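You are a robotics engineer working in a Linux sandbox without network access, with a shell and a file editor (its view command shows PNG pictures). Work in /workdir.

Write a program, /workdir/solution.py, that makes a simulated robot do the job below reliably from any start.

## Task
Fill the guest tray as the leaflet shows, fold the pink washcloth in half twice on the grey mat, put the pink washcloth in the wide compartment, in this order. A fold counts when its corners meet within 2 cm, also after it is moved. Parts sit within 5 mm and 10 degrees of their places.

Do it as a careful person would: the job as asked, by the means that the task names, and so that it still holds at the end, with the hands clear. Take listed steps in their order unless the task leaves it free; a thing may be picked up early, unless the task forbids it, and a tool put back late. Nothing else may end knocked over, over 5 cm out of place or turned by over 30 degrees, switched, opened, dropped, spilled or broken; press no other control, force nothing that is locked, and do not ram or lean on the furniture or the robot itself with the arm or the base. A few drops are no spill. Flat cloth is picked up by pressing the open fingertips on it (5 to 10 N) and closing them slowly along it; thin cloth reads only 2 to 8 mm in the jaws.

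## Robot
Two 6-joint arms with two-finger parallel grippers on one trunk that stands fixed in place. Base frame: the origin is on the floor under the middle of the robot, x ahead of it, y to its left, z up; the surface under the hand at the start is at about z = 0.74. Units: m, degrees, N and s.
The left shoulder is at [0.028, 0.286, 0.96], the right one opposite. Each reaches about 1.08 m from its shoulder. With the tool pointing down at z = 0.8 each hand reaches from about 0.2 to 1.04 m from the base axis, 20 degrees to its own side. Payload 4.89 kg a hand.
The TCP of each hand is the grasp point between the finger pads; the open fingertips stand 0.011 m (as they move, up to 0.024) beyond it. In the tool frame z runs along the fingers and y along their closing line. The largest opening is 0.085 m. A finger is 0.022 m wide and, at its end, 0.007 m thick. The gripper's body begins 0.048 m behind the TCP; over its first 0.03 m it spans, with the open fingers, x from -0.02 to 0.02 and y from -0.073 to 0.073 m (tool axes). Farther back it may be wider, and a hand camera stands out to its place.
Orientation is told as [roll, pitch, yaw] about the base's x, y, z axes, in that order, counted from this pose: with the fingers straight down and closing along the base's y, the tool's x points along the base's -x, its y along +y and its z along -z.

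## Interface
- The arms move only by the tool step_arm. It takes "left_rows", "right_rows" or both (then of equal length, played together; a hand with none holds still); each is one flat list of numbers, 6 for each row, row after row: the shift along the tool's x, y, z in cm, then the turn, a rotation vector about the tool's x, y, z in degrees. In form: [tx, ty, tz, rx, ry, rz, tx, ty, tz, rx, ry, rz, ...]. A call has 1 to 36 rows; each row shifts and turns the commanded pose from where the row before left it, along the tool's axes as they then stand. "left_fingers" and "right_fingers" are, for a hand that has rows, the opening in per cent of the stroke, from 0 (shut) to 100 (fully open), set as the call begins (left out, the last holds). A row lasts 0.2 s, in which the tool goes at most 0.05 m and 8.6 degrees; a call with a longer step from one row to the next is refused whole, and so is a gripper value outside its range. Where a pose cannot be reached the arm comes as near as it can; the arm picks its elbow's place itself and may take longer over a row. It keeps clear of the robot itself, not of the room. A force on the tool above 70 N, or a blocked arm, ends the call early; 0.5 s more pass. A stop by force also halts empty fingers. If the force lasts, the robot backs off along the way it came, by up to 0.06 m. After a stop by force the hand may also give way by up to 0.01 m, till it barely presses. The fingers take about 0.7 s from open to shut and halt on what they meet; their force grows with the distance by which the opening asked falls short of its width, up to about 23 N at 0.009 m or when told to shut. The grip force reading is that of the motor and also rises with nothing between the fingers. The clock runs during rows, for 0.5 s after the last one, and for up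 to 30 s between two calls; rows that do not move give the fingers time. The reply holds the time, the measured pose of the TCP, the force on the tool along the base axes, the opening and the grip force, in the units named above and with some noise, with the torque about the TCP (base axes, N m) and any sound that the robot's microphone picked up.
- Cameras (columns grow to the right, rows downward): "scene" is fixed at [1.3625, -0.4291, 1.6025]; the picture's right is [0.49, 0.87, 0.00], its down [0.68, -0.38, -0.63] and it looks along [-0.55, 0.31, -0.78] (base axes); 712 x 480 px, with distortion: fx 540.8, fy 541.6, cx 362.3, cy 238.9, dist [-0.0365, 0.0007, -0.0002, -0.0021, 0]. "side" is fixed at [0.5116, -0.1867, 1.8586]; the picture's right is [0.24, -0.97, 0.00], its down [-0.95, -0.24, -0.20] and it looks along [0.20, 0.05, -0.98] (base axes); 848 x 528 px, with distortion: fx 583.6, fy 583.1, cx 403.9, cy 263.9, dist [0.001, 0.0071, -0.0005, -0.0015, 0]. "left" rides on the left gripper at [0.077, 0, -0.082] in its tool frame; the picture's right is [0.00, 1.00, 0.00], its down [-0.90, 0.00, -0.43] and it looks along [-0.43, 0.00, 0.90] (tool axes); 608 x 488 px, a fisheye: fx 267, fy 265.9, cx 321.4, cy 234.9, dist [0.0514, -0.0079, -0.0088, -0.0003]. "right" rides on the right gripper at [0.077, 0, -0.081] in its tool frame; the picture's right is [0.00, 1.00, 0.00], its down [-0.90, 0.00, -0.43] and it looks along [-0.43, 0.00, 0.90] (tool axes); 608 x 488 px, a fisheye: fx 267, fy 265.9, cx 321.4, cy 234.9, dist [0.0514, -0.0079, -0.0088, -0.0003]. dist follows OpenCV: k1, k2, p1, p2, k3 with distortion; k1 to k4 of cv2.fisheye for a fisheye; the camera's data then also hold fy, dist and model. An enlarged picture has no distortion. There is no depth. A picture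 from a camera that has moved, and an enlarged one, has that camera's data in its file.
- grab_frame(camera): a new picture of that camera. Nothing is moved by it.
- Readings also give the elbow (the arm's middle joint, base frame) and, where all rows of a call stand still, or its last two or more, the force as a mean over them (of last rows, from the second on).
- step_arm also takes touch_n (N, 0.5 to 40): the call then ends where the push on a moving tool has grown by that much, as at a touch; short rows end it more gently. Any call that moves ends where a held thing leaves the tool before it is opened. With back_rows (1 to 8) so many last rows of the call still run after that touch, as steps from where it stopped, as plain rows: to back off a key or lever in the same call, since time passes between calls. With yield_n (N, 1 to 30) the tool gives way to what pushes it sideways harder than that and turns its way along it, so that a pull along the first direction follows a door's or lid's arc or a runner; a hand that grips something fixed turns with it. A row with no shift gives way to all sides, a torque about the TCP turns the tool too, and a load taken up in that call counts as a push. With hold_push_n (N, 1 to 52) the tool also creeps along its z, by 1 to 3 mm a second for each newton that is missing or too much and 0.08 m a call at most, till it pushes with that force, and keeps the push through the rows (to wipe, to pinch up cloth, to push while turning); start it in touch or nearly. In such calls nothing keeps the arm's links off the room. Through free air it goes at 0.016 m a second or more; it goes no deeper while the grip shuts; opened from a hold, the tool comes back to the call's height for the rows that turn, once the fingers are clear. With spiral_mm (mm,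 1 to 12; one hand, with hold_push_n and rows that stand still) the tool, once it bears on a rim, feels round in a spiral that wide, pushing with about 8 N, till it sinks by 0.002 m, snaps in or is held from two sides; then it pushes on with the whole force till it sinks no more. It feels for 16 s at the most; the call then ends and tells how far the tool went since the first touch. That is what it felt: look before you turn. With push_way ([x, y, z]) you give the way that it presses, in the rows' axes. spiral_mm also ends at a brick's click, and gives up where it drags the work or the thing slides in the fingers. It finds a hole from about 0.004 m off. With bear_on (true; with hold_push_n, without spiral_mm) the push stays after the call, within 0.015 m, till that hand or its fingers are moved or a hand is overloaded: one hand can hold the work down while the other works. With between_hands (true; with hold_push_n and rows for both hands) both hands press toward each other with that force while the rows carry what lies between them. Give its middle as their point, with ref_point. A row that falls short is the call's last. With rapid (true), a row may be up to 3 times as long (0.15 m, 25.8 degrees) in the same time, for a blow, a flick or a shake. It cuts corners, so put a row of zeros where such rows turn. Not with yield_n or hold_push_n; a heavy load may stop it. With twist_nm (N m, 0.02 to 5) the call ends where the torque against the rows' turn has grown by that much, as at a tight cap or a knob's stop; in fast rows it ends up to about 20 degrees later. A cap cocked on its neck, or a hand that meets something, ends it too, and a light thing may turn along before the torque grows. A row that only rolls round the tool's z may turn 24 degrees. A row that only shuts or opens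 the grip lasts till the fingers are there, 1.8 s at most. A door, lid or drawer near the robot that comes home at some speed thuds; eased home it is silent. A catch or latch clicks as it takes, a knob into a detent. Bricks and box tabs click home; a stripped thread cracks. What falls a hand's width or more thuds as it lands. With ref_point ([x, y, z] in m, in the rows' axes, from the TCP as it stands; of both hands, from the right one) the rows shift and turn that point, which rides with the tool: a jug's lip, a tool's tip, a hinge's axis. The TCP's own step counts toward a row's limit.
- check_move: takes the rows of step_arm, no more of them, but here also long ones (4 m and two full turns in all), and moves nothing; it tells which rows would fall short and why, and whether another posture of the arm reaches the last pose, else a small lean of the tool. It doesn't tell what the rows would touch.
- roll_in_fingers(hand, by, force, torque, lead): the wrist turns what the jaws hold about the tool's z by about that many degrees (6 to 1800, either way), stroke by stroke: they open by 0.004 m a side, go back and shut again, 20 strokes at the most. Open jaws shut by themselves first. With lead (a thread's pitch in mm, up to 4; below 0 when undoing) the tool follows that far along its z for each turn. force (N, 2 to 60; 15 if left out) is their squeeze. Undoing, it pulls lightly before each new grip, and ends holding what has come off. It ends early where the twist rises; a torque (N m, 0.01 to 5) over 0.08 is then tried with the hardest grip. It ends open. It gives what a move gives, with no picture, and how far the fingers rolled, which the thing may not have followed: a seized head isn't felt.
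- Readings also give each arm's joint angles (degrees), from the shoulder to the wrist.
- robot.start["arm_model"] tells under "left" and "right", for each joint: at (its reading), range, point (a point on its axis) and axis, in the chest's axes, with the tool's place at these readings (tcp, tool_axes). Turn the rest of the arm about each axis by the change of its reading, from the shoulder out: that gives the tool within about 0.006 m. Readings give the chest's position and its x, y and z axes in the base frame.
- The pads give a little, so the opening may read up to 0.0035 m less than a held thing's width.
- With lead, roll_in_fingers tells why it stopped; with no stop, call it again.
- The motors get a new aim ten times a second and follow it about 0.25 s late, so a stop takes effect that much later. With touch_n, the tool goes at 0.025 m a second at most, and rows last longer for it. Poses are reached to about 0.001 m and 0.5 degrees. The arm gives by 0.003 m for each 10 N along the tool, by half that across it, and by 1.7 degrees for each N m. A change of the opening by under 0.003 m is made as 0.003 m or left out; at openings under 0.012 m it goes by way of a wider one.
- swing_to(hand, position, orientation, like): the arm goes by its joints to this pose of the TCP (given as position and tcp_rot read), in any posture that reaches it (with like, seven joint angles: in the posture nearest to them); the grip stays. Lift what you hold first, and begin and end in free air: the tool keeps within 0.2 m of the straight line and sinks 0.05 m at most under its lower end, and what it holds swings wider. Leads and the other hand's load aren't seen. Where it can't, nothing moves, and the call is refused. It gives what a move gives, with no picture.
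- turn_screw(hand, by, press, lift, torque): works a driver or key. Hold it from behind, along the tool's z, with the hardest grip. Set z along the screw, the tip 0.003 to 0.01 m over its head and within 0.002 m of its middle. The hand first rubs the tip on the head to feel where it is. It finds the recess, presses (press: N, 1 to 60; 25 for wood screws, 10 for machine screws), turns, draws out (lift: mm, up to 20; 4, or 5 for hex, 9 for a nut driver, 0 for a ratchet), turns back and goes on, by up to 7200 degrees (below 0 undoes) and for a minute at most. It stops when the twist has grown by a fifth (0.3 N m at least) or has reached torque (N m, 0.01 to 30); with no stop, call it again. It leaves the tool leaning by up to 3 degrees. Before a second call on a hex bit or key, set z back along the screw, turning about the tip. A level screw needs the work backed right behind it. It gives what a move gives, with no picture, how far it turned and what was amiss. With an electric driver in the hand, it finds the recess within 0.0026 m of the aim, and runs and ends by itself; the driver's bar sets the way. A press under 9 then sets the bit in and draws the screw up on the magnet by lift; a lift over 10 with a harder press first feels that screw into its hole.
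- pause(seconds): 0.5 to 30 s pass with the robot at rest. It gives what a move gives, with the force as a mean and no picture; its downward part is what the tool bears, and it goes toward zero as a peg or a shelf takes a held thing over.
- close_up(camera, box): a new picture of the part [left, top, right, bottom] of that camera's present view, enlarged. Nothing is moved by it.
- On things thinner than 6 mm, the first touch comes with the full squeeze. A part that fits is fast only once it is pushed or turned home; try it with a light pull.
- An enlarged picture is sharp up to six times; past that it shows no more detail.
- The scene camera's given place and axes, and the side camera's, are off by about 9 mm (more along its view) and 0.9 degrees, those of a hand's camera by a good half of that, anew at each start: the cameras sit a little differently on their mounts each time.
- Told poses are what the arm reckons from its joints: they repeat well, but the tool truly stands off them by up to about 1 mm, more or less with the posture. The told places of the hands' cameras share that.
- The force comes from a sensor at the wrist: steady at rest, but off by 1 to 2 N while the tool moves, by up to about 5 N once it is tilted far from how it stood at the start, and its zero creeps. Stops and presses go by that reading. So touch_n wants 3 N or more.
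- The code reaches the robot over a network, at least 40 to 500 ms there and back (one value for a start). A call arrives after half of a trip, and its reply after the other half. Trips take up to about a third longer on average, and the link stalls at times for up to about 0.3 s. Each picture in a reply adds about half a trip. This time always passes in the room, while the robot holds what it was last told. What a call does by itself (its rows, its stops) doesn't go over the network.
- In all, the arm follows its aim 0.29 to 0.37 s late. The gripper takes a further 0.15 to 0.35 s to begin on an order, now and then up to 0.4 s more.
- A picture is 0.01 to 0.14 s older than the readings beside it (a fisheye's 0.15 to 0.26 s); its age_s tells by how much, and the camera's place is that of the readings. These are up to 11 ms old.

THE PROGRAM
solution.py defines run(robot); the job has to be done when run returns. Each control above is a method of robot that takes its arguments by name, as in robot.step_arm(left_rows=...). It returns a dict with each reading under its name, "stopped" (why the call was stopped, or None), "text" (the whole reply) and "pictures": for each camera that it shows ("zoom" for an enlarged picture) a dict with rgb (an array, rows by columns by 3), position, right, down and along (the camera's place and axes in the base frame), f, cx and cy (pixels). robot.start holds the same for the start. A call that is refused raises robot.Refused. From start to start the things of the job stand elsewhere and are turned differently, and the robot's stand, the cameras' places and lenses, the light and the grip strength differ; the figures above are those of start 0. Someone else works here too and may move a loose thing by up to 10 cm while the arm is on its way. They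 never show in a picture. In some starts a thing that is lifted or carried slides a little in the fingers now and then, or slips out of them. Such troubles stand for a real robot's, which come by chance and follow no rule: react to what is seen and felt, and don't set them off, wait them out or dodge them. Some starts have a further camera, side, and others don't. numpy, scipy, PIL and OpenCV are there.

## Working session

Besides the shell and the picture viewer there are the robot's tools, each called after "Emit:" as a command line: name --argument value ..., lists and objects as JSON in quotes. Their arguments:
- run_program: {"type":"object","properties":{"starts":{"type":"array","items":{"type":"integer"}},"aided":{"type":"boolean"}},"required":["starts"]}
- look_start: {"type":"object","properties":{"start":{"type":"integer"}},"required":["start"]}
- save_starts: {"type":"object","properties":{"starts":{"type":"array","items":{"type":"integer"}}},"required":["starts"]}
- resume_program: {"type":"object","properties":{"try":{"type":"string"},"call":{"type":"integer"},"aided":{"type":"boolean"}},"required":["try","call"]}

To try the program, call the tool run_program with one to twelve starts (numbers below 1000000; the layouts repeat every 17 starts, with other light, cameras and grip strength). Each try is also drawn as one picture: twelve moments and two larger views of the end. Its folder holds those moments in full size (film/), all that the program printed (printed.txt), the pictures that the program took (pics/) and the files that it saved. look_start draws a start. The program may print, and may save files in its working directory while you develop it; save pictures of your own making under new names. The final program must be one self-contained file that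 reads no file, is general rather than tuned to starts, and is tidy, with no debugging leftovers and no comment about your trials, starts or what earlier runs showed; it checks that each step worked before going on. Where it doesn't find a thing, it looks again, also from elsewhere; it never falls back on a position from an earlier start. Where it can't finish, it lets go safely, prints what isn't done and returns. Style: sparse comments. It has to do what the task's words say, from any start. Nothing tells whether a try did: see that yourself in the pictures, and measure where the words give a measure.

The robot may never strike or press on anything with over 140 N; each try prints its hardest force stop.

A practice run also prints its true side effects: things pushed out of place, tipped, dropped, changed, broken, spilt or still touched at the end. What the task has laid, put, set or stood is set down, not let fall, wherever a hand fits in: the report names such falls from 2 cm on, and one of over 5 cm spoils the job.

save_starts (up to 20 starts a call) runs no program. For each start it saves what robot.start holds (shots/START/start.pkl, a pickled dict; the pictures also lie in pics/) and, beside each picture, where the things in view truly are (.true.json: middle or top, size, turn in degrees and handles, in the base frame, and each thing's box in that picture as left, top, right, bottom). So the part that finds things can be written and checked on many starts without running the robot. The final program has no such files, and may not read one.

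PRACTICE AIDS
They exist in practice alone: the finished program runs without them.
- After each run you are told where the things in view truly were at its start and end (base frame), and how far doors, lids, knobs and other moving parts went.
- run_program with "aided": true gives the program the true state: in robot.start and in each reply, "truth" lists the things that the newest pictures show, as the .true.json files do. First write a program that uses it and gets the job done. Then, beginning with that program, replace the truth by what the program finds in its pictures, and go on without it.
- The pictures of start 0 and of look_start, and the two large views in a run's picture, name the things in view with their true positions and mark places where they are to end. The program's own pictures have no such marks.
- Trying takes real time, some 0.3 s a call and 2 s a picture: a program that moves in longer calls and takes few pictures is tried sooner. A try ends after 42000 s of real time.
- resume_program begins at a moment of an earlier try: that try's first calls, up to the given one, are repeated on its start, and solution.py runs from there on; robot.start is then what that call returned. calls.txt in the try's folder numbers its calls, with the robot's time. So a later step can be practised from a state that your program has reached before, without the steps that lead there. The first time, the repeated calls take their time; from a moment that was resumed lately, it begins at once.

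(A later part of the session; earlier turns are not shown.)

```bash
cd /workdir && cat src/f_table.py
```

```text
# ---------------------------------------------------------------- what is where

TABLE_AREA = vec(0.5, -0.68), vec(1.05, 0.62)
ON_TABLE, AS_LAST_SEEN = vec(0.01, 0.01, 0.0005, 0, 0, 3), vec(0.0007, 0.0007, 0.00025, 0, 0, 0.15)
NEARBY, AROUND = vec(0.002, 0.002, 0.0005, 0, 0, 3), spread((0, 0.005, -0.005), (0, 0.005, -0.005))
MOUNT_SLACK = vec(0.004, 0.004, 0.008, 0.5, 0.5, 0.5)
FIND_ORDER = [CUP, SOAP, LOTION, CONDITIONER, SHAMPOO, BALM, LID, DISH, BRUSH]
SWEEPS = (0.78, 0), (0.72, 15), (0.66, 25)
STATIONS = ((65, -5), (0, 25), (-65, -5)), ((40, 10), (-40, 10), (-85, 0)), ((-20, 0), (20, 20), (85, 0))
PARKED = {hand: frame((0.48, 0.56 * side, 1.1), tool_axes()) for hand, side in SIDE.items()}


class Table:
    """The poses of the tray, the mat and the parts, kept up by looking."""

    def __init__(self, rig):
        self.rig, self.at, self.seated, self.trodden = rig, {}, [], []

    def things(self, *but):
        poses = {**self.at, **{part: self.at[TRAY] @ part.seat for part in self.seated}}
        return [(body, pose) for body, pose in poses.items() if body not in but]

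    def hiders(self, *but):
        return [(body.shape, pose) for body, pose in self.things(TRAY, MAT, *but)]

    def safe_height(self, *but):
        return max([TABLE_Z + 0.082] + [pose[2, 3] + body.height for body, pose in self.things(*but)]) + 0.02

    def clearance(self, points, *but):
        """How near the points come to the things, or to the leaflet that leans back behind the tray."""
        back = carry(self.at[TRAY], oblong(0.37, 0.214, 0))[:, 0].max() + 0.01
        least = (back + 0.36 * (points[:, 2] - TABLE_Z) - points[:, 0]).min()
        for body, pose in self.things(*but):
            if body is TRAY or np.linalg.norm(points[0, :2] - pose[:2, 3]) < 0.25:
                least = min(least, body.gaps(pose, points).min())
        return least

    def loose_near(self, place, distance):
        gaps = {body: np.linalg.norm(pose[:2, 3] - place[:2]) for body, pose in self.at.items()
                if isinstance(body, Part)}
        return sorted((part for part in gaps if gaps[part] < distance), key=gaps.get)

    def free_spots(self, part, near, lying=False):
        """Roomy places for the part, nearest first; they lie among the things, and so on the table."""
        corners = [carry(pose, body.skin)[:, :2] for body, pose in self.things()] + self.trodden
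        planes = ConvexHull(np.vstack(corners)).equations
        spots = box(np.arange(0.6, 0.86, 0.015), np.arange(-0.55, 0.4, 0.015), [TABLE_Z])
        spots = spots[(spots[:, :2] @ planes[:, :2].T + planes[:, 2]).max(axis=1) < -0.02]
        spots = spots[np.linalg.norm((spots - shoulder("right"))[:, :2], axis=1) < 0.86]
        room = np.min([body.gaps(pose, spots) for body, pose in self.things(part)], axis=0)
        room -= np.linalg.norm(carry(part.rests[lying][0], part.skin)[:, :2], axis=1).max()
        cost = 0.1 * np.linalg.norm((spots - near)[:, :2], axis=1) - np.minimum(room, 0.04)
        chosen = []
        for k in np.argsort(cost):
            if room[k] > 0.004 and all(np.linalg.norm(spots[k] - spot) > 0.025 for spot in chosen):
                chosen.append(spots[k])
        return chosen[:40]

    def aloft(self, hand, tool, below=0.035):
        """The pose raised till a point that far below it passes over everything."""
        return within_reach(hand, shifted(tool, UP * max(self.safe_height() + below - tool[2, 3], 0)))

    def travel(self, hand, tool, below=0.035, opening=None, rest=1):
        """Take the hand over everything to above a pose, and the other one out of its way."""
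        routes = {name: [self.aloft(name, self.rig.pose(name), below if name == hand else 0.035)] for name in SIDE}
        routes[hand].append(self.aloft(hand, tool, below))
        routes[other(hand)].append(PARKED[other(hand)])
        self.rig.go(routes, openings=opening and {hand: opening}, rest=rest)

    def carry_low(self, hand, tool, load):
        """Take the hand and its load to above a pose: first away from the table's edge, and no higher than need be."""
        start, bulk = self.rig.pose(hand), np.vstack([load, hand_skin(round(self.rig.opening(hand), 3))])
        lowest = TABLE_Z + 0.04 - (load @ start[2, :3]).min()
        highest = lowest + self.safe_height() - TABLE_Z - 0.036
        first, last = (shifted(pose, UP * (lowest - pose[2, 3])) for pose in (start, tool))
        inward = [shifted(first, (way, 0, 0)) for way in (0.04, 0.08, 0.12) if way < tool[0, 3] - start[0, 3]]
        via = [pose for pose in inward if reachable(hand, pose)][-1:]
        path = [first]
        for pose in via + [last]:
            path += line(hand, path[-1], pose, 0.03)
        rises = np.zeros(len(path))
        for k, pose in enumerate(path):
            while lowest + rises[k] < highest and self.clearance(carry(pose, bulk) + UP * rises[k], MAT) < 0.022:
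                rises[k] += 0.01
        rows = np.arange(len(path))
        rises = (rises - 0.025 * np.maximum(np.abs(rows[:, None] - rows) - 1, 0)).max(axis=1)
        path = [within_reach(hand, shifted(pose, UP * rise), spare=0) for pose, rise in zip(path, rises)]
        self.rig.follow({hand: line(hand, start, path[0]) + path[1:] + path[-1:] * 2})

    def withdraw(self):
        routes = {}
        for hand in SIDE:
            pose = self.rig.pose(hand)
            routes[hand] = line(hand, pose, self.aloft(hand, pose, 0.06), 0.03)
        self.rig.play(routes)

    def let_go(self):
        """Lower whatever a hand still holds till it rests on something, open the hand and rise."""
        rig = self.rig
        for hand in SIDE:
            if rig.holds_something(hand):
                pose = rig.pose(hand)
                rig.feel(hand, shifted(pose, UP * min(TABLE_Z + 0.04 - pose[2, 3], 0)), 0.005)
                rig.grip({hand: min(rig.opening(hand) + 0.02, STROKE)})
        self.withdraw()

    def sweep(self, x=0.78, tilt=0.0):
        views = {hand: [] for hand in SIDE}
        for y in (0.0, 0.26):
            self.rig.go({hand: [frame((x, y - 0.13 + 0.25 * side, 1.05), tool_axes(0, tilt))]
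                           for hand, side in SIDE.items()})
            for hand in SIDE:
                views[hand].append(self.rig.look(hand))
        return views

    def survey(self):
        for x, tilt in SWEEPS:
            views = self.sweep(x, tilt)
            self.learn_wood(views)
            found = {body: Plan(views[hand], TABLE_AREA[0], TABLE_AREA[1] + [0.15, 0], 0.003).find(body.looks)
                     for body, hand in ((TRAY, "right"), (MAT, "left"))}
            note_found(found)
            if all(score > body.looks.least for body, (_, score) in found.items()):
                break
        else:
            raise Trouble("the tray and the mat were not both found")
        self.at = {body: pose for body, (pose, _) in found.items()}
        self.learn_wood(views)
        self.calibrate("right", TRAY, oblong(0.17, 0.21, INSERT_TOP, 0, INSERT_MIDDLE[0]), 0.25)
        self.calibrate("left", MAT, oblong(MAT_SIDE + 0.02, MAT_SIDE + 0.02, MAT_TOP), 0.32)
        self.find_parts(views["left"] + views["right"], *TABLE_AREA, FIND_ORDER)

    def learn_wood(self, views):
        """Most of what lies before the robot, apart from the things already known, is bare table."""
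        bare = box(np.arange(0.66, 1.0, 0.01), np.arange(-0.5, 0.5, 0.01), [TABLE_Z])
        for body, pose in self.things():
            bare = bare[body.gaps(pose, bare) > 0.01]
        for hand in SIDE:
            self.rig.cameras[hand].wood = np.median(np.vstack([
                sample(view.tones, view.project(bare[view.shows(bare) & (unit(view.eye - bare)[:, 2] > 0.7)])[None])[0]
                for view in views[hand]]), axis=0)

    def calibrate(self, hand, body, window, distance):
        """Look at the body from three sides, to learn how the hand's camera sits on its mount."""
        window = carry(self.at[body], window)
        heading = np.degrees(np.arctan2(*(window.mean(axis=0) - shoulder(hand))[1::-1]))
        for stations in STATIONS:
            views = []
            for yaw, tilt in stations:
                pose = viewpoint(window.mean(axis=0), distance, heading + yaw, tilt)
                while posture(hand, pose)[0] > LONGEST - 0.02:
                    pose = shifted(pose, -0.01 * turn(UP * heading)[:, 0])
                self.rig.go({hand: [pose], other(hand): [PARKED[other(hand)]]}, rest=3)
                views.append(self.rig.look(hand, window))
            if self.measure(body, views):
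                return
        raise Trouble(f"the {body.name} could not be measured")

    def measure(self, body, views):
        """Fit the body's pose and the camera's mount together; gives whether the views agree on them."""
        camera = views[0].camera

        def find(depth):
            camera.mount[:] = vec(0, 0, depth, 0, 0, 0)
            return [self.around(view, self.at[body], 0.24).find(body.looks, yaw_of(self.at[body]) + np.arange(-2, 3))
                    for view in views]

        depth = max(np.arange(-0.024, 0.025, 0.008), key=lambda depth: sum(score for _, score in find(depth)))
        reaches = 0.008, 0.004, 0.004, 0.002, 0.002, 0.001
        fits = [(view, *fit(body.shape, pose, [view], vec(0.01, 0.01, 0.01, 1, 1, 3), reaches))
                for view, (pose, _) in zip(views, find(depth))]
        good = [(view, pose) for view, pose, share in fits if share > 0.5]
        if len(good) < 2:
            return False
        views, seen = zip(*good)
        pose, share = fit(body.shape, self.at[body], views, ON_TABLE, (0.001, 0.002, 0.001, 0.0006),
                          mount_slack=MOUNT_SLACK, seen=seen)
        if share > 0.5:
            self.at[body] = pose
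        return share > 0.5

    @staticmethod
    def around(view, pose, half):
        return Plan([view], pose[:2, 3] - half, pose[:2, 3] + half)

    def locate(self, part, plans, but=()):
        """The part, standing or lying on one of the plans, as the pictures bear it out best; None if they don't."""
        fits = []
        for plan, (rest, looks) in product(plans, part.rests):
            spot, score = plan.find(looks, taken=self.things(MAT, part, *but))
            if score > looks.least or np.linalg.norm((spot - self.at.get(part, frame()))[:3, 3]) < 0.005:
                skin = carry(spot @ rest, part.skin)
                sight = [view.shows(skin).mean() / view.pixel_size(place_of(spot)) for view in plan.views]
                views = [view for view, good in zip(plan.views, sight) if good >= 0.7 * max(sight)]
                fits.append(best_fit(part.shape, spot @ rest, views, NEARBY, AROUND, self.hiders(part, *but), spot))
                note("rest", part, fits[-1].pose, fits[-1].merit, score)
        return max((found for found in fits if found.merit > 0.4), key=lambda found: found.merit, default=None)

    def find_parts(self, views, low, high, parts):
        """Search an area for the parts and note where they are; gives those that were seen."""
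        plan, unseen = Plan(views, low, high), sorted(parts, key=FIND_ORDER.index)
        for part in unseen[:]:
            found = self.locate(part, [plan], unseen)
            if found:
                self.at[part] = found.pose
                unseen.remove(part)
        return [part for part in parts if part not in unseen]

    def search(self, part):
        """Look all over the table and the tray, from several sides if need be, till the part is seen."""
        for x, tilt in SWEEPS:
            views = sum(self.sweep(x, tilt).values(), [])
            if part in self.find_parts(views, *TABLE_AREA, [p for p in LEAFLET_ORDER if p not in self.seated]):
                return
            if self.look_at_seat("right", part, -tilt):
                return
            tray = carry(self.at[TRAY], TRAY.skin)[:, :2]
            found = self.locate(part, [Plan(views, tray.min(axis=0) - 0.05, tray.max(axis=0) + 0.05, ground=ground)
                                       for ground in (FLOOR, INSERT_TOP)], [TRAY])
            if found:
                self.at[part] = found.pose
                return
        raise Trouble(f"the {part.name} was not found")

    def review(self, view, middle):
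        """Look for the loose parts near a place again, as someone may have moved them."""
        parts = [part for part in self.loose_near(middle, 0.12) if self.stands(part)]
        return self.find_parts([view], middle[:2] - 0.17, middle[:2] + 0.17, parts)

    def stands(self, part):
        """Whether the part is upright on the bare table."""
        pose = self.at[part]
        ground = carry(pose, part.skin) * [1, 1, 0] + UP * (TABLE_Z + MAT_TOP / 2)
        gap = min(body.gaps(self.at[body], ground).min() for body in (TRAY, MAT))
        return lean_of(pose) < 5 and pose[2, 3] < TABLE_Z + 0.003 and gap > -0.001

    def look_from(self, hand, points, yaw):
        middle = points.mean(axis=0)
        self.travel(hand, within_reach(hand, viewpoint(middle, 0.25, yaw, 10), middle), opening=STROKE, rest=3)
        return self.rig.look(hand, points)

    def examine(self, part):
        """Measure a fallen part from two sides, as it may lie on something, or tilted."""
        middle = carry(self.at.pop(part), part.middle)
        hand = "left" if middle[1] > 0.1 else "right"
        views = [self.look_from(hand, middle + box(*[(-0.07, 0.07)] * 2, [0]), yaw) for yaw in (45, -45)]
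        found = self.locate(part, [Plan(views, middle[:2] - 0.1, middle[:2] + 0.1, ground=ground)
                                   for ground in (0, FLOOR, 0.013, INSERT_TOP)], [TRAY])
        if not found:
            raise Mishap(f"the {part.name} is not where it was")
        lying = lies(found.pose)
        pivot = frame(carry(found.pose, part.middle), yaw=yaw_of(found.pose @ inverse(part.rests[lying][0])))
        guesses = [pivot @ frame(yaw=yaw) @ inverse(pivot) @ found.pose for yaw in (0, 180)[:1 + lying]]
        steps = spread(z=(0, 0.005, -0.005), about_x=(0, 14, -14)[:3 - 2 * lying], about_y=(0, 12, -12, 24, -24))
        self.at[part] = max((best_fit(part.shape, guess, views, vec(0.002, 0.002, 0.002, 3 * (not lying), 3, 3), steps,
                                      self.hiders(), pivot) for guess in guesses), key=lambda found: found.merit).pose
        note("examined", part, self.at[part], found.merit, views[-1])

    def refind_tray(self, view, others=(), far=True):
        """The tray's pose as the view shows it, or None; if it has been moved, that is noted."""
        others, pose = self.hiders() + list(others), self.at[TRAY]
        seen, share = fit(TRAY.shape, pose, [view], AS_LAST_SEEN, (0.002, 0.001, 0.0006), others)
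        note("tray", TRAY, seen, share, view)
        if share > 0.55:
            return seen
        if far:
            pose, _ = self.around(view, pose, 0.33).find(TRAY.looks, yaw_of(pose) + np.arange(-39, 40, 3))
        moved, better = fit(TRAY.shape, pose, [view], ON_TABLE, (0.008, 0.005, 0.003, 0.002, 0.001, 0.0006), others)
        note("moved", TRAY, moved, better, view)
        if better > max(share + 0.1, 0.45):
            self.at[TRAY] = moved
            return moved
        return seen if share > 0.4 else None

    def look_at_tray(self):
        for yaw in (0, 40, -40):
            target = carry(self.at[TRAY], INSERT_MIDDLE)
            self.travel("right", within_reach("right", viewpoint(target, 0.3, yaw, 10), target), opening=STROKE, rest=2)
            if self.refind_tray(self.rig.look("right")) is not None:
                return
        raise Trouble("the tray was not found again")

    def at_seat(self, part, views):
        """The part's pose if the views show it at its place, be it home or caught on the rim; else None."""
        seat = self.at[TRAY] @ part.seat
        merit, pose = best_fit(part.shape, seat, views, vec(0.002, 0.002, 0.0005, 0.4, 0.4, 2),
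                               np.vstack([spread(), part.perches]), self.hiders(part) + [(part.surround, seat)])
        note("seated", part, pose, merit, views[-1])
        return pose if merit > 0.6 else None

    def is_home(self, part, pose):
        return (pose is not None and lean_of(pose) < 5
                and np.linalg.norm(place_of(pose) - carry(self.at[TRAY], place_of(part.seat))) < 0.005)

    def look_at_seat(self, hand, part, yaw=None):
        """Look for the part at its place, from above it or else from two sides; gives whether it is there."""
        points = carry(self.at[TRAY] @ part.seat, np.vstack([part.skin, ring(0.06, part.entry)]))
        pose = self.at_seat(part, [self.rig.look(hand, points)]) if yaw is None else None
        if not self.is_home(part, pose):
            pose = self.at_seat(part, [self.look_from(hand, points, (yaw or 0) + side) for side in (40, -40)])
        if self.is_home(part, pose):
            self.seated.append(part)
            self.at.pop(part, None)
        elif pose is not None:
            self.at[part] = pose
        return pose is not None

    def inspect(self):
        """Look over the filled tray; a part that no look shows in place counts as lost. The lid answers for the cup."""
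        doubted = [part for part in self.seated if part is not CUP]
        window = INSERT_MIDDLE + box((-0.08, 0.08), (-0.1, 0.1), (0, 0.07))
        for yaws in ((0,), (50, -50)):
            if doubted:
                views = [self.look_from("right", carry(self.at[TRAY], window), yaw) for yaw in yaws]
                self.refind_tray(views[0], far=False)
                doubted = [part for part in doubted if not self.is_home(part, self.at_seat(part, views))]
        self.seated = [part for part in self.seated if part not in doubted]
        return not doubted
```

```bash
cd /workdir && cat src/g_parts.py src/z_run.py
```

```text
# ---------------------------------------------------------------- filling the tray

# A way to move a part to a goal: the tool's poses where it takes it and where it puts it down.
Grasp = namedtuple("Grasp", "part hand hold take opening put goal")
RELEASE = 0.006
IN_HAND = vec(0.0015, 0.001, 0.0015, 1, 3, 1)
SLIDES = spread(x=(0, 0.005, -0.005), z=(0, 0.005, -0.005, 0.01, 0.015, 0.02), about_y=(0, 10, -10))


def hold_pose(hold, tilt, lying=False):
    """The tool in a part's axes, with the lowest corner of the fingertips at the hold's height.

    On a lying part the fingertips keep back, as far as they must to clear the table.
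    """
    axes = tool_axes(0, tilt)
    pad = UP * (hold.height + 0.011 * abs(axes[2, 0]) - 0.010 * axes[2, 2])
    if lying:
        below = 0.011 * abs(axes[0, 0]) + 0.010 * abs(axes[0, 2])
        pad[0] -= np.sign(axes[0, 2]) * max(below + 0.003 - hold.width / 2, 0)
    return frame(pad + axes[:, 2] * (0.010 - tip_length(hold.width)), axes)


def centred(hold, held):
    """The jaws centre what they hold and turn its sides to themselves."""
    pads = carry(held, UP * hold.height)
    line_now = held[:3, 2] if hold.across is None else held[:3, :3] @ turn(UP * hold.across)[:, 0]
    axis = np.cross(line_now, unit(line_now * ((1, 0, 1) if hold.across is None else (0, 1, 0))))
    angle = np.degrees(np.arcsin(np.linalg.norm(axis)))
    return frame(pads * [1, 0, 1], turn(unit(axis) * angle)) @ shifted(held, -pads)


def downhill(pose, seat):
    """The slide that takes a tilted part off the rim it has caught on."""
    way = unit(pose[:3, 2] * [1, 1, 0])
    return way * np.clip((seat - pose)[:3, 3] @ way, 0.003, 0.01)


def aimed(grasp, held, goal):
    """The tool's pose, near the planned one, that has the held part at the goal."""
    spin = yaw_of(inverse(goal) @ grasp.put @ held)
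    return goal @ frame(yaw=spin if grasp.part.round else spin - wrap(spin, 180)) @ inverse(held)


class Planner:
    def __init__(self, rig, table):
        self.rig, self.table, self.tried = rig, table, []

    def room(self, hand, tool, opening, part, spare=0.001):
        if not reachable(hand, tool, spare):
            return -np.inf
        skin = carry(tool, hand_skin(opening))
        room = min(self.table.clearance(skin, part), skin[:, 2].min() - TABLE_Z + 0.002)
        if tool[2, 2] > -0.87:
            wrist, forearm, across = wrist_joints(hand, tool)
            joints = np.array([wrist, wrist + 0.05 * tool[:3, 2], forearm, forearm + 0.1 * SIDE[hand] * across])
            room = min(room, self.table.clearance(joints, part) - 0.065, joints[:, 2].min() - TABLE_Z - 0.065)
        return room

    def best_hold(self, hand, part, pose, hold, grip, extras, least):
        """The cheapest way to have the hand at the part, one not tried before if may be: (cost, pose, opening)."""
        best, roll_now = (np.inf, None, None), posture(hand, self.rig.pose(hand))[1]
        yaws = (0, 180) if lies(pose) else range(0, 360, 15) if part.round else (hold.across - 90, hold.across + 90)
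        for tool in (pose @ frame(yaw=yaw) @ grip for yaw in yaws):
            for extra in extras if tool[2, 2] < -0.45 else ():
                opening = min(hold.width + extra, STROKE)
                room, roll = self.room(hand, tool, opening, part, 0.009), posture(hand, tool)[1]
                cost = (max(0.008 - room, 0) * 1000 + (extras[0] - extra) * 300
                        + (abs(roll) + abs(roll - roll_now)) / 120
                        + 2 * sum(np.abs((tool - old) * [1, 1, 1, 20]).max() < 0.5 for old in self.tried))
                if room > least and cost < best[0]:
                    best = cost, tool, opening
        return best

    def plan(self, hand, part, start, goal):
        """The best grasp; one that stands a part up shares the quarter turn between taking and putting."""
        best, grasp = np.inf, None
        holds = [part.holds[0]._replace(height=0.4 * part.height)] if lies(start) else part.holds
        lean, least = ((lean_of(start) + lean_of(goal)) / 2, -0.001) if lies(start) else (0, 0.002)
        for rank, hold in enumerate(holds):
            for extra, side in product((0, 8, 16, -8, 24, -16), (1, -1)[:1 + lies(start)]):
                cost, grip = 3 * rank + abs(extra) / 5, hold_pose(hold, side * (lean + extra), lies(start))
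                if cost >= best:
                    continue
                taking, take, opening = self.best_hold(hand, part, start, hold, grip, (0.02, 0.01), least)
                if cost + taking < best:
                    putting, put, _ = self.best_hold(hand, part, goal, hold, grip, (RELEASE,), 0)
                    if cost + taking + putting < best:
                        best, grasp = cost + taking + putting, Grasp(part, hand, hold, take, opening, put, goal)
        return grasp

    def straight_in(self, part, start):
        return None if lies(start) else self.plan("right", part, start, self.table.at[TRAY] @ part.seat)

    def put_aside(self, part, good, lying=False):
        """A grasp that takes the part to a free spot on the table that is good for what comes next."""
        start = self.table.at[part]
        yaws = (90, -90, 180) if lying else (0,) if part.round else (yaw_of(start), yaw_of(self.table.at[TRAY]))
        hands = sorted(SIDE, key=lambda hand: np.linalg.norm(shoulder(hand) - place_of(start)))
        for spot, yaw in product(self.table.free_spots(part, place_of(start), lying), yaws):
            goal = frame(spot, yaw=yaw) @ part.rests[lying][0]
            grasp = self.plan(hands[0], part, start, goal) or self.plan(hands[1], part, start, goal)
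            if grasp and good(goal):
                return grasp
        return None

    def choose(self, part):
        """Straight into the tray; else by way of a free spot; else it is turned, or a neighbour makes room first."""
        start = self.table.at[part]
        grasp = self.straight_in(part, start) or self.put_aside(part, lambda spot: self.straight_in(part, spot))
        if grasp is None and lies(start):
            grasp = self.put_aside(part, lambda spot: any(
                self.plan(hand, part, spot, frame(vec(spot[:2, 3], TABLE_Z))) for hand in SIDE), True)
        for neighbour in self.table.loose_near(place_of(start), 0.12):
            if grasp is None and neighbour is not part:
                grasp = self.put_aside(neighbour, lambda spot: np.linalg.norm((spot - start)[:2, 3]) > 0.13)
        if grasp is None:
            raise Trouble(f"no way was found to take the {part.name}")
        return grasp


class Filler(Planner):
    def fill(self):
        table, tries = self.table, dict.fromkeys(LEAFLET_ORDER, 0)
        while len(table.seated) < len(LEAFLET_ORDER) or not table.inspect():
            part = next(part for part in LEAFLET_ORDER if part not in table.seated)
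            tries[part] += 1
            if tries[part] > 12:
                raise Trouble(f"the {part.name} could not be put in its place")
            try:
                if part not in table.at:
                    table.search(part)
                elif self.is_perched(part) and tries[part] % 4:
                    self.push_home(part)
                else:
                    self.deliver(*self.take(part))
            except Mishap as mishap:
                print(f"Looking again: {mishap}")
                table.let_go()

    def is_perched(self, part):
        """Whether a flat part lies aslant in its hole."""
        pose, seat = self.table.at[part], self.table.at[TRAY] @ part.seat
        return part.height < 0.03 and 5 < lean_of(pose) < 30 and np.linalg.norm((pose - seat)[:2, 3]) < 0.014

    def push_home(self, part):
        """Press the shut fingertips on the part and slide it off the rim."""
        rig, table = self.rig, self.table
        pose = table.at[part]
        middle, yaw = carry(pose, part.middle), wrap(yaw_of(table.at[TRAY]) + 90, 180)
        tool = within_reach("right", frame(middle + UP * tip_length(0), tool_axes(yaw)), middle)
        table.travel("right", tool, opening=0.001)
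        rig.go({"right": [shifted(tool, UP * 0.03)]}, rest=0)
        del table.at[part]
        if rig.feel("right", shifted(tool, -UP * 0.006), 0.003):
            rig.press("right", downhill(pose, table.at[TRAY] @ part.seat))
        table.withdraw()
        table.look_at_seat("right", part, 0)

    def approach(self, part):
        """Go over what is to be taken next, till a look from there shows it where it was thought to be."""
        table = self.table
        if not table.stands(part):
            table.examine(part)
        grasp = self.choose(part)
        for _ in range(4 * table.stands(grasp.part)):
            last, before = grasp, place_of(table.at[grasp.part])
            table.travel(last.hand, last.take, opening=last.opening)
            view = self.rig.look(last.hand)
            if last.part not in table.review(view, before) or not table.stands(last.part):
                del table.at[last.part]
                self.tried.append(last.take)
                raise Mishap(f"the {last.part.name} is not where it was")
            note("review", last.part, table.at[last.part], np.linalg.norm(place_of(table.at[last.part]) - before), view)
            grasp = self.choose(part)
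            if grasp[:2] == last[:2] and np.linalg.norm(place_of(table.at[grasp.part]) - before) < 0.02:
                break
        table.travel(grasp.hand, grasp.take, opening=grasp.opening, rest=0)
        return grasp

    def take(self, wanted):
        """Pick up the part or what is in its way; gives the grasp and the part's pose in the tool's axes."""
        rig, table = self.rig, self.table
        grasp = self.approach(wanted)
        part, hand, hold = grasp[:3]
        self.tried.append(grasp.take)
        guess = table.at[part]
        top = carry(guess, part.skin)[:, 2].max()
        rig.go({hand: [shifted(grasp.take, UP * (top + 0.03 - grasp.take[2, 3]))]}, rest=0)
        if rig.feel(hand, grasp.take, 0.005) and rig.pose(hand)[2, 3] > grasp.take[2, 3] + 0.004:
            raise Mishap(f"the hand met something beside the {part.name}")
        view = rig.look(hand, carry(guess, part.skin))
        pivot = frame(carry(guess, part.middle), yaw=lean_and_yaw(grasp.take)[1])
        merit, pose = best_fit(part.shape, guess, [view], NEARBY, AROUND, table.hiders(part), pivot)
        note("at", part, pose, merit, view)
        if merit < 0.7:
            raise Mishap(f"the {part.name} is not between the fingers")
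        rig.go({hand: [shifted(rig.pose(hand), (carry(pose, part.middle) - place_of(pivot)) * [1, 1, 0])]}, rest=0)
        rig.grip({hand: hold.width - 0.010})
        note("gripped", part, pose, rig.opening(hand))
        if not self.holding(grasp):
            rig.grip({hand: grasp.opening})
            raise Mishap(f"the {part.name} was not gripped")
        if table.stands(part):
            table.trodden.append(carry(pose, part.skin)[:, :2])
        del table.at[part]
        return grasp, centred(hold, inverse(rig.pose(hand)) @ pose)

    def holding(self, grasp):
        return abs(self.rig.opening(grasp.hand) - grasp.hold.width) < 0.005

    def see_held(self, grasp, held, view):
        """The part's pose in the tool's axes, from a picture; it may have slid or turned between the pads."""
        part, tool = grasp.part, self.rig.pose(grasp.hand)
        if not self.holding(grasp):
            raise Mishap(f"the {part.name} slipped out")
        pads = tool @ frame(UP * (tip_length(grasp.hold.width) - 0.01))
        merit, pose = best_fit(part.shape, tool @ held, [view], IN_HAND, SLIDES, (), pads, 0.1)
        note("held", part, pose, merit, view)
        if merit < 0.6:
            return held
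        step = step_between(held, inverse(tool) @ pose)
        slid = np.linalg.norm(step[:3]) > 0.004 or np.linalg.norm(step[3:]) > 4
        return nudged(held, step * (1 if slid else 0.4))

    def deliver(self, grasp, held):
        rig, table = self.rig, self.table
        part, hand = grasp[:2]
        rig.go({hand: [shifted(rig.pose(hand), UP * 0.012)]}, rest=0)
        seated, aside = False, [grasp.goal]
        if np.allclose(grasp.goal, table.at[TRAY] @ part.seat):
            aside = []
            try:
                seated, held = self.insert(grasp, held)
            except Mishap as mishap:
                if not self.holding(grasp):
                    raise
                print(f"Putting the {part.name} down again: {mishap}")
        if not seated:
            table.at[part] = self.set_down(grasp, held, aside)
        rig.grip({hand: grasp.hold.width + RELEASE})
        rig.go({hand: [shifted(rig.pose(hand), UP * 0.015), table.aloft(hand, rig.pose(hand))]}, rest=2)
        if seated:
            table.look_at_seat(hand, part)

    def carry_to(self, grasp, held, goal):
        tool = aimed(grasp, held, goal)
        if lies(goal) or lies(self.rig.pose(grasp.hand) @ held):
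            self.table.travel(grasp.hand, tool, max(tool[2, 3] - goal[2, 3] + 0.004, 0.035 * lies(goal)), rest=2)
        else:
            self.table.carry_low(grasp.hand, tool, carry(held, grasp.part.skin))
        view = self.rig.look(grasp.hand)
        return view, self.see_held(grasp, held, view)

    def insert(self, grasp, held):
        """Lower the part into its place; gives whether it went home, and how it lies in the hand."""
        rig, table = self.rig, self.table
        part, hand, bias = grasp.part, grasp.hand, np.zeros(3)
        for _ in range(4):
            before = table.at[TRAY]
            goal = before @ part.seat
            view, held = self.carry_to(grasp, held, goal)
            tray = table.refind_tray(view, [(part.shape, rig.pose(hand) @ held)])
            if tray is None or table.at[TRAY] is not before:
                continue
            if self.room(hand, aimed(grasp, held, goal), grasp.hold.width, part) < -0.0015:
                break
            rig.go({hand: [shifted(aimed(grasp, held, goal), UP * (part.entry + 0.01))]}, step=0.03, rest=3)
            around = carry(goal, ring(0.06, part.entry))
            view = rig.look(hand, np.vstack([carry(rig.pose(hand) @ held, part.skin), around]))
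            held = self.see_held(grasp, held, view)
            nearer = table.refind_tray(view, [(part.shape, rig.pose(hand) @ held)], far=False)
            tool = shifted(aimed(grasp, held, (tray if nearer is None else nearer) @ part.seat), bias)
            bias += 0.0025 * unit(self.lower(grasp, held, tool))
            if self.is_down(hand, tool):
                return True, held
        return False, held

    def is_down(self, hand, tool, within=0.0):
        return self.rig.pose(hand)[2, 3] - tool[2, 3] < max(within, 0.004)

    def lower(self, grasp, held, tool):
        """Let the part down, feeling for its hole if it meets the rim; gives the way it was slid off that."""
        rig, (part, hand), slide = self.rig, grasp[:2], np.zeros(3)
        rig.go({hand: [shifted(tool, UP * (part.entry + 0.007))]}, rest=0)
        rig.feel(hand, shifted(tool, -UP * 0.003), 0.002)
        note("down", grasp.part, tool, rig.pose(hand)[2, 3] - tool[2, 3])
        if self.holding(grasp) and not self.is_down(hand, tool, 0.65 * part.entry):
            rig.press(hand, spiral_mm=3)
            note("spiral", grasp.part, tool, rig.pose(hand)[2, 3] - tool[2, 3])
        if self.holding(grasp) and not self.is_down(hand, tool):
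            pose = rig.pose(hand) @ self.see_held(grasp, held, rig.look(hand, carry(rig.pose(hand) @ held, part.skin)))
            if lean_of(pose) > 3:
                slide = downhill(pose, tool @ held)
                rig.press(hand, slide)
                note("slid", grasp.part, tool, rig.pose(hand)[2, 3] - tool[2, 3])
        return slide

    def set_down(self, grasp, held, goals):
        """Put the part on the table, at one of the goals if that is free, else where there is room; gives its pose."""
        rig, table = self.rig, self.table
        part, hand = grasp[:2]
        spots = table.free_spots(part, place_of(grasp.goal), lies(grasp.goal))
        height = part.rests[lies(grasp.goal)][0][2, 3]
        for goal in goals + [frame(spot + UP * height, grasp.goal[:3, :3]) for spot in spots]:
            if self.is_free(grasp, held, goal):
                view, held = self.carry_to(grasp, held, goal)
                table.review(view, place_of(goal))
                if self.is_free(grasp, held, goal):
                    rig.go({hand: [shifted(aimed(grasp, held, goal), UP * 0.015)]}, step=0.03, rest=3)
                    held = self.see_held(grasp, held, rig.look(hand, carry(rig.pose(hand) @ held, part.skin)))
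                    rig.go({hand: [shifted(aimed(grasp, held, goal), UP * 0.01)]}, rest=0)
                    rig.feel(hand, shifted(aimed(grasp, held, goal), -UP * 0.004), 0.002)
                    note("set", part, goal, (rig.pose(hand) @ held - goal)[2, 3])
                    return goal
        raise Trouble(f"there is no room to put the {part.name} down")

    def is_free(self, grasp, held, goal):
        return (self.room(grasp.hand, aimed(grasp, held, goal), grasp.hold.width + RELEASE, grasp.part) > -0.002
                and self.table.clearance(carry(goal, grasp.part.skin)) > 0.003)


# ---------------------------------------------------------------- the job

def attempt(table, step):
    for _ in range(3):
        try:
            return step()
        except Mishap as mishap:
            print(f"Looking again: {mishap}")
            table.let_go()
    raise Trouble("three attempts at it went wrong")


def run(robot):
    rig = Rig(robot)
    table = Table(rig)
    filler, folder = Filler(rig, table), Folder(rig, table)
    to_do = {"find the things": table.survey,
             "fill the tray": filler.fill,
             "fold the washcloth once": folder.first_fold,
             "fold it again": folder.second_fold,
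             "even up its corners": folder.even_up,
             "put it in the wide compartment": folder.put_away,
             "see that it lies flat there": folder.settle,
             "see that the tray is still in order": filler.fill}
    try:
        for name in list(to_do):
            attempt(table, to_do[name])
            note_step(table, name)
            del to_do[name]
    except Exception as trouble:
        print(f"Stopped: {trouble}. Not done: {', '.join(to_do)}.")
    with suppress(Trouble):
        table.let_go()
```

```bash
cd /workdir && cat src/h_cloth.py; cat s1.py s2.py f5tail.py f2tail.py
```

```text
# ---------------------------------------------------------------- the washcloth

AHEAD, LEFT = np.eye(3)[:2]
FLAT, HALVED, QUARTERED = (0.26, 0.26), (0.132, 0.265), (0.138, 0.134)
LAST_FOOTHOLD = MAT_SIDE / 2 - 0.006
PINK_ON_GREY, PINK_ON_WOOD = 0.5, 0.9


def corner(outline, x, y):
    """The outline's corner toward a diagonal; where layers differ, as far out as any of them reaches."""
    outward = outline * [x, y, 0]
    near = np.linalg.norm(outward - outward[outward.sum(axis=1).argmax()], axis=1) < 0.018
    return outward[near].max(axis=0) * [x, y, 0]


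def edge(outline, at, out, half=0.011):
    """How far out the outline reaches within a finger's width of the line through a point."""
    return (outline[np.abs((outline - at) @ np.cross(UP, out)) < half] @ out).max()


def foothold(rim, gap):
    """How far out the outer finger comes down: beside the cloth's rim, but not against the side of the mat."""
    return rim + gap if rim > MAT_SIDE / 2 + 0.02 else min(rim + gap, LAST_FOOTHOLD)


def measures(outline, size):
    """Whether the outline is a rectangle of about that depth and width."""
    far_left, far_right, near_right, near_left = (corner(outline, *way) for way in ((1, 1), (1, -1), (-1, -1), (-1, 1)))
    sides = np.linalg.norm([[far_left - near_left, far_left - far_right],
                            [far_right - near_right, near_left - near_right]], axis=2)
    note_sides(sides)
    return np.abs(sides - size).max() < 0.025


class Folder:
    """Works in the mat's axes (x away from the robot, y to its left, z from the table up), later in the tray's."""

    def __init__(self, rig, table):
        self.rig, self.table = rig, table
        self.axes, self.skew, self.bottom_corner = frame(), 0.0, None

    @staticmethod
    def squared(pose, period, yaw=0):
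        return frame(vec(pose[:2, 3], TABLE_Z), yaw=wrap(yaw_of(pose) + yaw, period))

    def outline(self, view, middle, half, height, least):
        """The outline of the largest patch around a point that is at least so pink, taken to lie at that height."""
        middle = carry(self.axes, middle)[:2]
        plan = Plan([view], middle - half, middle + half, 0.001)
        mask = cv2.morphologyEx((plan.layer(height, "pink") > least).astype(np.uint8), cv2.MORPH_OPEN, np.ones((3, 3)))
        loops = cv2.findContours(mask, cv2.RETR_EXTERNAL, cv2.CHAIN_APPROX_NONE)[0]
        if not loops or max(map(cv2.contourArea, loops)) < 600:
            raise Mishap("the washcloth is not in sight")
        columns, rows = max(loops, key=cv2.contourArea)[:, 0].T
        return carry(inverse(self.axes), plan.points(height)[rows, columns]) * [1, 1, 0]

    def glance(self, hand, middle, half, height, least=PINK_ON_GREY):
        view = self.rig.look(hand, carry(self.axes, middle + oblong(2 * half, 2 * half, height)))
        outline = self.outline(view, middle, half, height, least)
        note_cloth("glance", self, outline, view)
        return outline

    def survey(self, hand, middle, size, height, least=PINK_ON_GREY):
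        """The outline of the whole cloth, which has to be of that size; if it isn't, another look is taken."""
        half = max(size) / 2 + 0.05
        for yaw, farther in ((0, 0), (25, 0.06), (-25, 0.06)):
            target = carry(self.axes, middle)
            pose = viewpoint(target, 0.2 + 0.8 * half + farther, yaw_of(self.axes) + yaw, 0)
            self.table.travel(hand, within_reach(hand, pose, target), -1, STROKE, rest=3)
            outline = self.glance(hand, middle, half + farther, height, least)
            if measures(outline, size):
                return outline
            middle = outline.mean(axis=0)
        raise Trouble("the washcloth does not lie as it should")

    def tool(self, hand, tip, out, lean, opening=0.0, level=False):
        """Fingertips at a point, closing along out, the outer finger lower by lean; tilted as the reach needs."""
        axes = turn(np.cross(UP, out) * lean) @ tool_axes(-90 if out[0] else 0)
        poses = [self.axes @ frame(tip, turn(out * tilt) @ axes) @ frame(-UP * tip_length(opening))
                 for tilt in sorted(range(-24, 25), key=abs)]
        if level:
            return next((pose for pose in poses if reachable(hand, pose, 0.004)), poses[0])
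        return within_reach(hand, poses[0], carry(self.axes, tip))

    def tip(self, hand):
        return carry(inverse(self.axes) @ self.rig.pose(hand), UP * tip_length(self.rig.opening(hand)))

    def hover(self, spots, out, opening, lean):
        table = self.table
        self.rig.go({hand: [table.aloft(hand, self.rig.pose(hand)),
                            table.aloft(hand, self.tool(hand, spot, out, lean, opening, True))]
                     for hand, spot in spots.items()}, openings=dict.fromkeys(spots, opening), rest=3)

    def work_jaws(self, hands, way, openings, **options):
        """Take the jaws through some openings, moving the hands so that the finger opposite to way stays put."""
        rig, way = self.rig, self.axes[:3, :3] @ way
        for before, after in zip(openings, openings[1:]):
            poses = {hand: shifted(rig.pose(hand), way * (after - before) / 2) for hand in hands}
            paths = {hand: [within_reach(hand, pose, carry(pose, UP * tip_length(after)), 0)] * 2
                     for hand, pose in poses.items()}
            stop = rig.play(paths, dict.fromkeys(hands, after), **options)
            if stop and "hold_push_n" in options:
                raise Mishap(stop)

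    def pinch(self, spots, out, opening, lean, steps, thickness):
        """Press the open fingertips on the cloth's edge and close them; with steps, the inner one stays put."""
        rig = self.rig
        tools = {hand: self.tool(hand, spot, out, lean, opening, True) for hand, spot in spots.items()}
        rig.go({hand: [shifted(tool, UP * 0.03), tool @ frame(-UP * 0.004 - UP * 0.001 * lean)]
                for hand, tool in tools.items()})
        rig.play({hand: [rig.pose(hand)] * 7 for hand in spots}, hold_push_n=7)
        note_cloth("press", self)
        self.work_jaws(spots, out, np.linspace(opening, 0.008, steps + 1), hold_push_n=7)
        still = {hand: [rig.pose(hand)] * (2 if steps else 5) for hand in spots}
        rig.play(still, dict.fromkeys(spots, 0), hold_push_n=7)
        note_cloth("shut", self)
        if not all(thickness[0] < rig.opening(hand) < thickness[1] for hand in spots):
            self.release(spots, out, opening)
            raise Mishap("the washcloth was not pinched")

    def draw(self, tips, out, waypoints, step=0.025, rest=1):
        """Carry the held edge: the waypoints are (way outward from the tips, height, lean)."""
        routes = {hand: [self.tool(hand, tip + out * way + UP * height, out, lean) for way, height, lean in waypoints]
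                  for hand, tip in tips.items()}
        self.rig.go(routes, step, rest=rest)
        if any(self.rig.opening(hand) < 0.0015 for hand in tips):
            raise Mishap("the washcloth slipped out")

    def release(self, hands, way, opening):
        """Let the pinched flap unroll along way while the other finger stays on the cloth, then rise."""
        rig = self.rig
        note_cloth("down", self)
        self.work_jaws(hands, way, np.linspace(max(map(rig.opening, hands)), opening, 4))
        note_cloth("open", self)
        rig.go({hand: [within_reach(hand, shifted(rig.pose(hand), UP * 0.09))] for hand in hands}, 0.02)
        note_cloth("away", self)

    def first_fold(self):
        """Both hands draw the cloth nearer by its near corners, then lay those on the far ones.

        The top layer goes a little to the right, as the second fold will push it out to the left.
        """
        self.axes, out, opening, inset = self.squared(self.table.at[MAT], 90), -AHEAD, 0.04, 0.02

        def spot(outline, side):
            at = corner(outline, -1, side) - LEFT * side * inset
            return vec(opening / 2 - foothold(edge(outline, at, out), 0.006), at[1], 0.006)

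        whole = self.survey("left", UP * 0, FLAT, 0.006)
        spots = {hand: spot(whole, side) for hand, side in SIDE.items()}
        self.hover(spots, out, opening, 4)
        flaps = {}
        for hand, side in SIDE.items():
            outline = self.glance(hand, corner(whole, -1, side), 0.05, 0.006)
            if np.linalg.norm(corner(outline, -1, side) - corner(whole, -1, side)) > 0.015:
                raise Mishap("the washcloth has been moved")
            spots[hand] = spot(outline, side)
            flaps[hand] = spots[hand][0] + opening / 2 - corner(outline, -1, side)[0]
        self.pinch(spots, out, opening, 4, 0, (0.002, 0.009))
        half = np.linalg.norm(self.tip("left") - self.tip("right")) / 2
        tips = {hand: vec(-0.008, 0.006 + side * half, 0) for hand, side in SIDE.items()}
        start = np.mean([spot[0] for spot in spots.values()])
        self.draw(tips, out, [(-0.005 - start, 0.06, 4), (0.186, 0.12, 4)], rest=3)
        note_cloth("dragged", self)
        far = {hand: corner(self.glance(hand, tips[hand] + LEFT * side * inset, 0.055, 0.006), 1, side)
               for hand, side in SIDE.items()}
        middle, along = (far["left"] + far["right"]) / 2 - LEFT * 0.007, unit(far["left"] - far["right"])
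        tips = {hand: middle + along * side * half + out * (flaps[hand] + 0.003 + 0.002 * side)
                for hand, side in SIDE.items()}
        self.skew = far["right"][0] - far["left"][0]
        self.draw(tips, out, [(0.1, 0.125, 10), (0, 0.02, 20)])
        self.release(SIDE, -out, 0.06)

    def second_fold(self):
        """The left hand draws the doubled cloth to the left, then lays its left edge on its right one."""
        out, opening, inset = LEFT, 0.048, 0.06
        outline = self.survey("left", AHEAD * -0.07, HALVED, 0.009)
        far_left = corner(outline, 1, 1)
        overhang = np.clip(far_left[1] - corner(outline, 1, -1)[1] - FLAT[1], 0, 0.015)
        spot = far_left - AHEAD * inset
        rim = edge(outline, spot, out)
        inner = foothold(rim, 0.006) - opening
        spots, flap = {"left": vec(spot[0], inner + opening / 2, 0.007)}, rim - inner
        self.hover(spots, out, opening, 8)
        self.pinch(spots, out, opening, 8, 4, (0.005, 0.014))
        right = -edge(outline, spot, -out)
        tips = {"left": vec(spot[0], max(right + 0.008, self.room_for_hand() - MAT_SIDE / 2), 0)}
        self.draw(tips, out, [(inner - right, 0.022, 8)], 0.02)
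        note_cloth("dragged", self)
        self.draw(tips, out, [(inner - right - 0.03, 0.075, 4), (0.135, 0.12, 0)], rest=3)
        far_right = corner(self.glance("left", tips["left"] + vec(inset - 0.02, -0.02, 0), 0.06, 0.017), 1, -1)
        tips = {"left": vec(spot[0] + self.skew - 0.003, far_right[1] + overhang + flap + 0.007, 0)}
        self.draw(tips, out, [(0, 0.03, 10)])
        self.release(tips, -out, 0.066)
        self.bottom_corner = far_right

    def even_up(self):
        """Stroke the top half along till its free corner stands just beyond the bottom one; moving draws it back."""
        for _ in range(5):
            outline = self.survey("left", self.bottom_corner + vec(-0.06, 0.06, 0), QUARTERED, 0.02)
            excess = self.bottom_corner[1] - 0.0035 - corner(outline, 1, -1)[1]
            if -0.0023 < excess < 0.005:
                break
            inset, slide = (0.09, excess) if excess > 0 else (0.04, 1.5 * excess - 0.003)
            self.stroke("left", self.bottom_corner + vec(-0.062, inset, 0.021), LEFT * np.clip(slide, -0.012, 0.012))
        if abs(excess) > 0.01:
            raise Trouble("the washcloth's corners do not meet")
        self.pat("left", self.bottom_corner + vec(-0.011, 0.01, 0), LEFT)

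    def stroke(self, hand, start, slide):
        tool = self.tool(hand, start, LEFT, 0, 0.02, True)
        tool = shifted(tool, UP * 0.011 * abs(tool[2, 0]))
        self.rig.go({hand: [shifted(tool, UP * 0.07), shifted(tool, UP * 0.025)]}, openings={hand: 0.02}, rest=0)
        self.rig.go({hand: [tool]}, 0.008)
        tool = shifted(tool, self.axes[:3, :3] @ slide)
        self.rig.go({hand: [tool]}, 0.003)
        self.rig.go({hand: [shifted(tool, UP * 0.07)]}, 0.02)
        note_cloth("stroke", self)

    def pat(self, hand, spot, out):
        """Press the stack's corners together with the fingertips, if there is room for the hand."""
        tool = self.tool(hand, spot + UP * 0.011, out, 0, 0.004, True)
        if self.table.clearance(carry(tool, hand_skin(0.004)), MAT) > 0.002:
            self.table.travel(hand, tool, opening=0.004, rest=0)
            self.rig.go({hand: [shifted(tool, UP * 0.025)]}, 0.02)
            self.rig.feel(hand, tool, force=6)
            note_cloth("touch", self)
            self.rig.go({hand: [within_reach(hand, shifted(tool, UP * 0.09))]}, 0.02)
            note_cloth("stroke", self)

    def room_for_hand(self):
        """How far in from the mat's right side the cloth has to lie for the right hand to take it there."""
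        for margin in np.arange(0.03, 0.15, 0.005):
            tool = self.tool("right", vec(-0.06, margin + 0.022 - MAT_SIDE / 2, 0.01), -LEFT, 12, 0.062, True)
            if self.table.clearance(carry(tool, hand_skin(0.062)), MAT) > 0.015:
                break
        return margin

    def put_away(self):
        """The right hand takes the stack by its open side and draws it, toward the robot, into the compartment."""
        table, out, opening = self.table, -LEFT, 0.064
        self.axes = self.squared(table.at[MAT], 90)
        table.look_at_tray()
        outline = self.survey("right", vec(-0.07, self.room_for_hand() - 0.085, 0), QUARTERED, 0.018)
        spot = corner(outline, 1, -1) - AHEAD * 0.05
        spot[1] = opening / 2 - foothold(edge(outline, spot, out), 0.008)
        spots, tips = {"right": spot + UP * 0.01}, {"right": spot}
        self.hover(spots, out, opening, 12)
        self.pinch(spots, out, opening, 12, 4, (0.009, 0.02))
        compartment = self.squared(table.at[TRAY] @ frame(COMPARTMENT_MIDDLE), 180, 90)
        behind = compartment[1, 3] < table.at[TRAY][1, 3]
        height = table.safe_height() + 0.11 - TABLE_Z if behind else 0.17
        self.draw(tips, out, [(-0.045, 0.09, 12), (-0.06, height, 15)])
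        note_cloth("up", self)
        self.axes, out = compartment, -AHEAD
        tips = {"right": LEFT * -0.013}
        self.draw(tips, out, [(-0.09, height, 20)], 0.03)
        self.draw(tips, out, [(-0.09, 0.125, 20), (-0.047, 0.1, 15), (-0.009, 0.065, 12)], 0.02, 0)
        self.draw(tips, out, [(0.01, 0.04, 12), (0.022, 0.032, 12)], 0.01)
        self.release(tips, out, opening - 0.006)

    def stowed(self):
        outline = self.survey("right", UP * 0, QUARTERED, 0.02, PINK_ON_WOOD)
        if np.abs(outline).max() > 0.105:
            raise Trouble("the washcloth hangs over the compartment's rim")
        return outline

    def settle(self):
        self.pat("right", corner(self.stowed(), -1, -1) + vec(0.02, 0.011, 0), -AHEAD)
        self.stowed()
import sys,time
from data import *
G=load_src(); globals().update(G); G['note']=lambda *a:0
def load(d):
    L=pickle.load(open(d+'/log.pkl','rb')); S={}; exec(open(d+'/state_survey.py').read(),S); return L,S['STATE']
def view(l):
    cam=Camera(); cam.mount=l['mount']; cam.wood=l['wood']; return views(G,[l],{l['cam']:cam})[0]
by={b.name:b for b in [TRAY,MAT]+LEAFLET_ORDER}
if __name__=='__main__':
    L,S=load('runs/034_start2045'); tray=np.array(S['at']['guest tray']); seat=tray@SOAP.seat
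    V={l['n']:view(l) for l in L if l['n'] in(74,76,203,285)}
    others=[(p.shape,tray@p.seat) for p in (BRUSH,DISH)]+[(SOAP.surround,seat)]
    slack=vec(0.002,0.002,0.0005,.4,.4,2)
    def show(tag,f): print(tag,'merit %.2f'%f.merit,(step_between(seat,f.pose)*[1e3,1e3,1e3,1,1,1]).round(1))
    t=time.time(); j=best_fit(SOAP.shape,seat,[V[74],V[76]],slack,np.vstack([spread(),SOAP.perches]),others); show('joint',j); print(time.time()-t)
    for n,v in V.items():
        show('%d default'%n,best_fit(SOAP.shape,seat,[v],slack,np.vstack([spread(),SOAP.perches]),others))
        show('%d at joint'%n,best_fit(SOAP.shape,seat,[v],slack,np.vstack([step_between(seat,j.pose)]*2),others))
    print(np.array(SOAP.perches).round(3))
from s1 import *
import collections
N=collections.Counter(); t0=time.time()
for d in sorted(sum([glob.glob('runs/%s*'%a) for a in sys.argv[1:]],[])):
    L,S=load(d); tb=Table(None); tb.at={TRAY:np.array(S['at']['guest tray'])}; done=[]
    for l in L:
        if 'seated' not in l['tag']: continue
        v=view(l); T={t['name'].replace('travel ',''):t for t in l['truth']}
        for name,pose in l['over']:
            part=by[name]
            if part is TRAY or name not in T: continue
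            tb.seated=[p for p in done if p is not part]
            t=T[name]; true=np.linalg.norm(carry(tb.at[TRAY]@part.seat,part.middle)-t['centre'])<.005 and t['tilt']<5
            got=tb.at_seat(part,[v]); ok=tb.is_home(part,got); N[true,ok]+=1
            if true!=ok: print(d[5:],l['n'],name,'true',true,'got',None if got is None else (step_between(tb.at[TRAY]@part.seat,got)*[1e3,1e3,1e3,1,1,1]).round(1),flush=True)
            if part not in done: done.append(part)
print(dict(N),time.time()-t0)

import random
RND=random.Random(); DROPS=set(); NOW=[None]; SEARCHES={}
def where(table,part):
    t=SPY[0].truth.get(part.name); c=carry(inverse(table.at[TRAY]),t['centre'])*1e3
    return '(%d %d) foot %d tilt %d'%(c[0],c[1],(t['foot_top_z'][0]-.74)*1e3,t['tilt'])
class Table(Table):
    def carry_low(self,hand,tool,load):
        rig=self.rig; real=rig.follow; part=NOW[0]
        def follow(paths,openings=None):
            path=paths[hand]; over=[k for k,p in enumerate(path[:-1]) if k>2 and (np.abs(carry(inverse(self.at[TRAY]),place_of(p))[:2])<[.2,.12]).all()]
            if part not in DROPS or not over: return real(paths,openings)
            DROPS.remove(part); k=RND.choice(over); real({hand:path[:k]})
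            rig.play({hand:path[k:k+3]},{hand:min(rig.opening(hand)+.012,STROKE)}); rig.play({hand:[rig.pose(hand)]*3})
            raise Mishap('TEST')
        rig.follow=follow
        try: super().carry_low(hand,tool,load)
        finally: del rig.follow
    def search(self,part):
        SEARCHES[part]=SEARCHES.get(part,0)+1
        if SEARCHES[part]>4: raise Trouble('too many searches for '+part.name)
        n=SPY[0].n; snap(self,'s%d'%n)
        try: super().search(part)
        finally: log('[%d] %s lies %s -> %s'%(n,part.name,where(self,part),'home' if part in self.seated else 'found' if part in self.at else 'LOST'),1)
class Filler(Filler):
    def deliver(self,grasp,held):
        NOW[0]=grasp.part; super().deliver(grasp,held)
def print(t,real=print):
    open('notes.txt','a').write('P '+t+'\n')
    if 'TEST' not in t and not any(w in t for w in(' examined ',' seated ',' spiral ',' held ',' at ')): real(t[:110].replace('Looking again','LA'))
def real_run(robot):
    RND.seed(repr(robot.start['pictures']['scene']['rgb'][::97,::97].sum())); DROPS.update(RND.sample(LEAFLET_ORDER,4))
    rig=Rig(robot); table=Table(rig); table.survey(); snap(table,'survey'); F=Filler(rig,table)
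    for _ in range(3):
        try: F.fill(); break
        except Trouble as t:
            part=next((p for p in LEAFLET_ORDER if p not in table.seated),None); print('GAVE UP %s'%t); table.let_go()
            for p in {part,{DISH:SOAP,CUP:LID}.get(part)}-{None}:
                if p in LEAFLET_ORDER: LEAFLET_ORDER.remove(p)
    table.let_go()

real_run=run
def note_step(table,name):
    spy=SPY[0]; snap(table,{'find':'survey','fill':'filled','put':'away','even':'even','see':'end'}.get(name.split()[0],'fold1' if 'once' in name else 'fold2'))
    if 'find' in name and len(table.at)<11: print('survey misses',[b.name for b in LEAFLET_ORDER if b not in table.at])
def run(robot):
    spy=SPY[0]=Spy(robot)
    try: real_run(spy)
    finally: spy.save()
```

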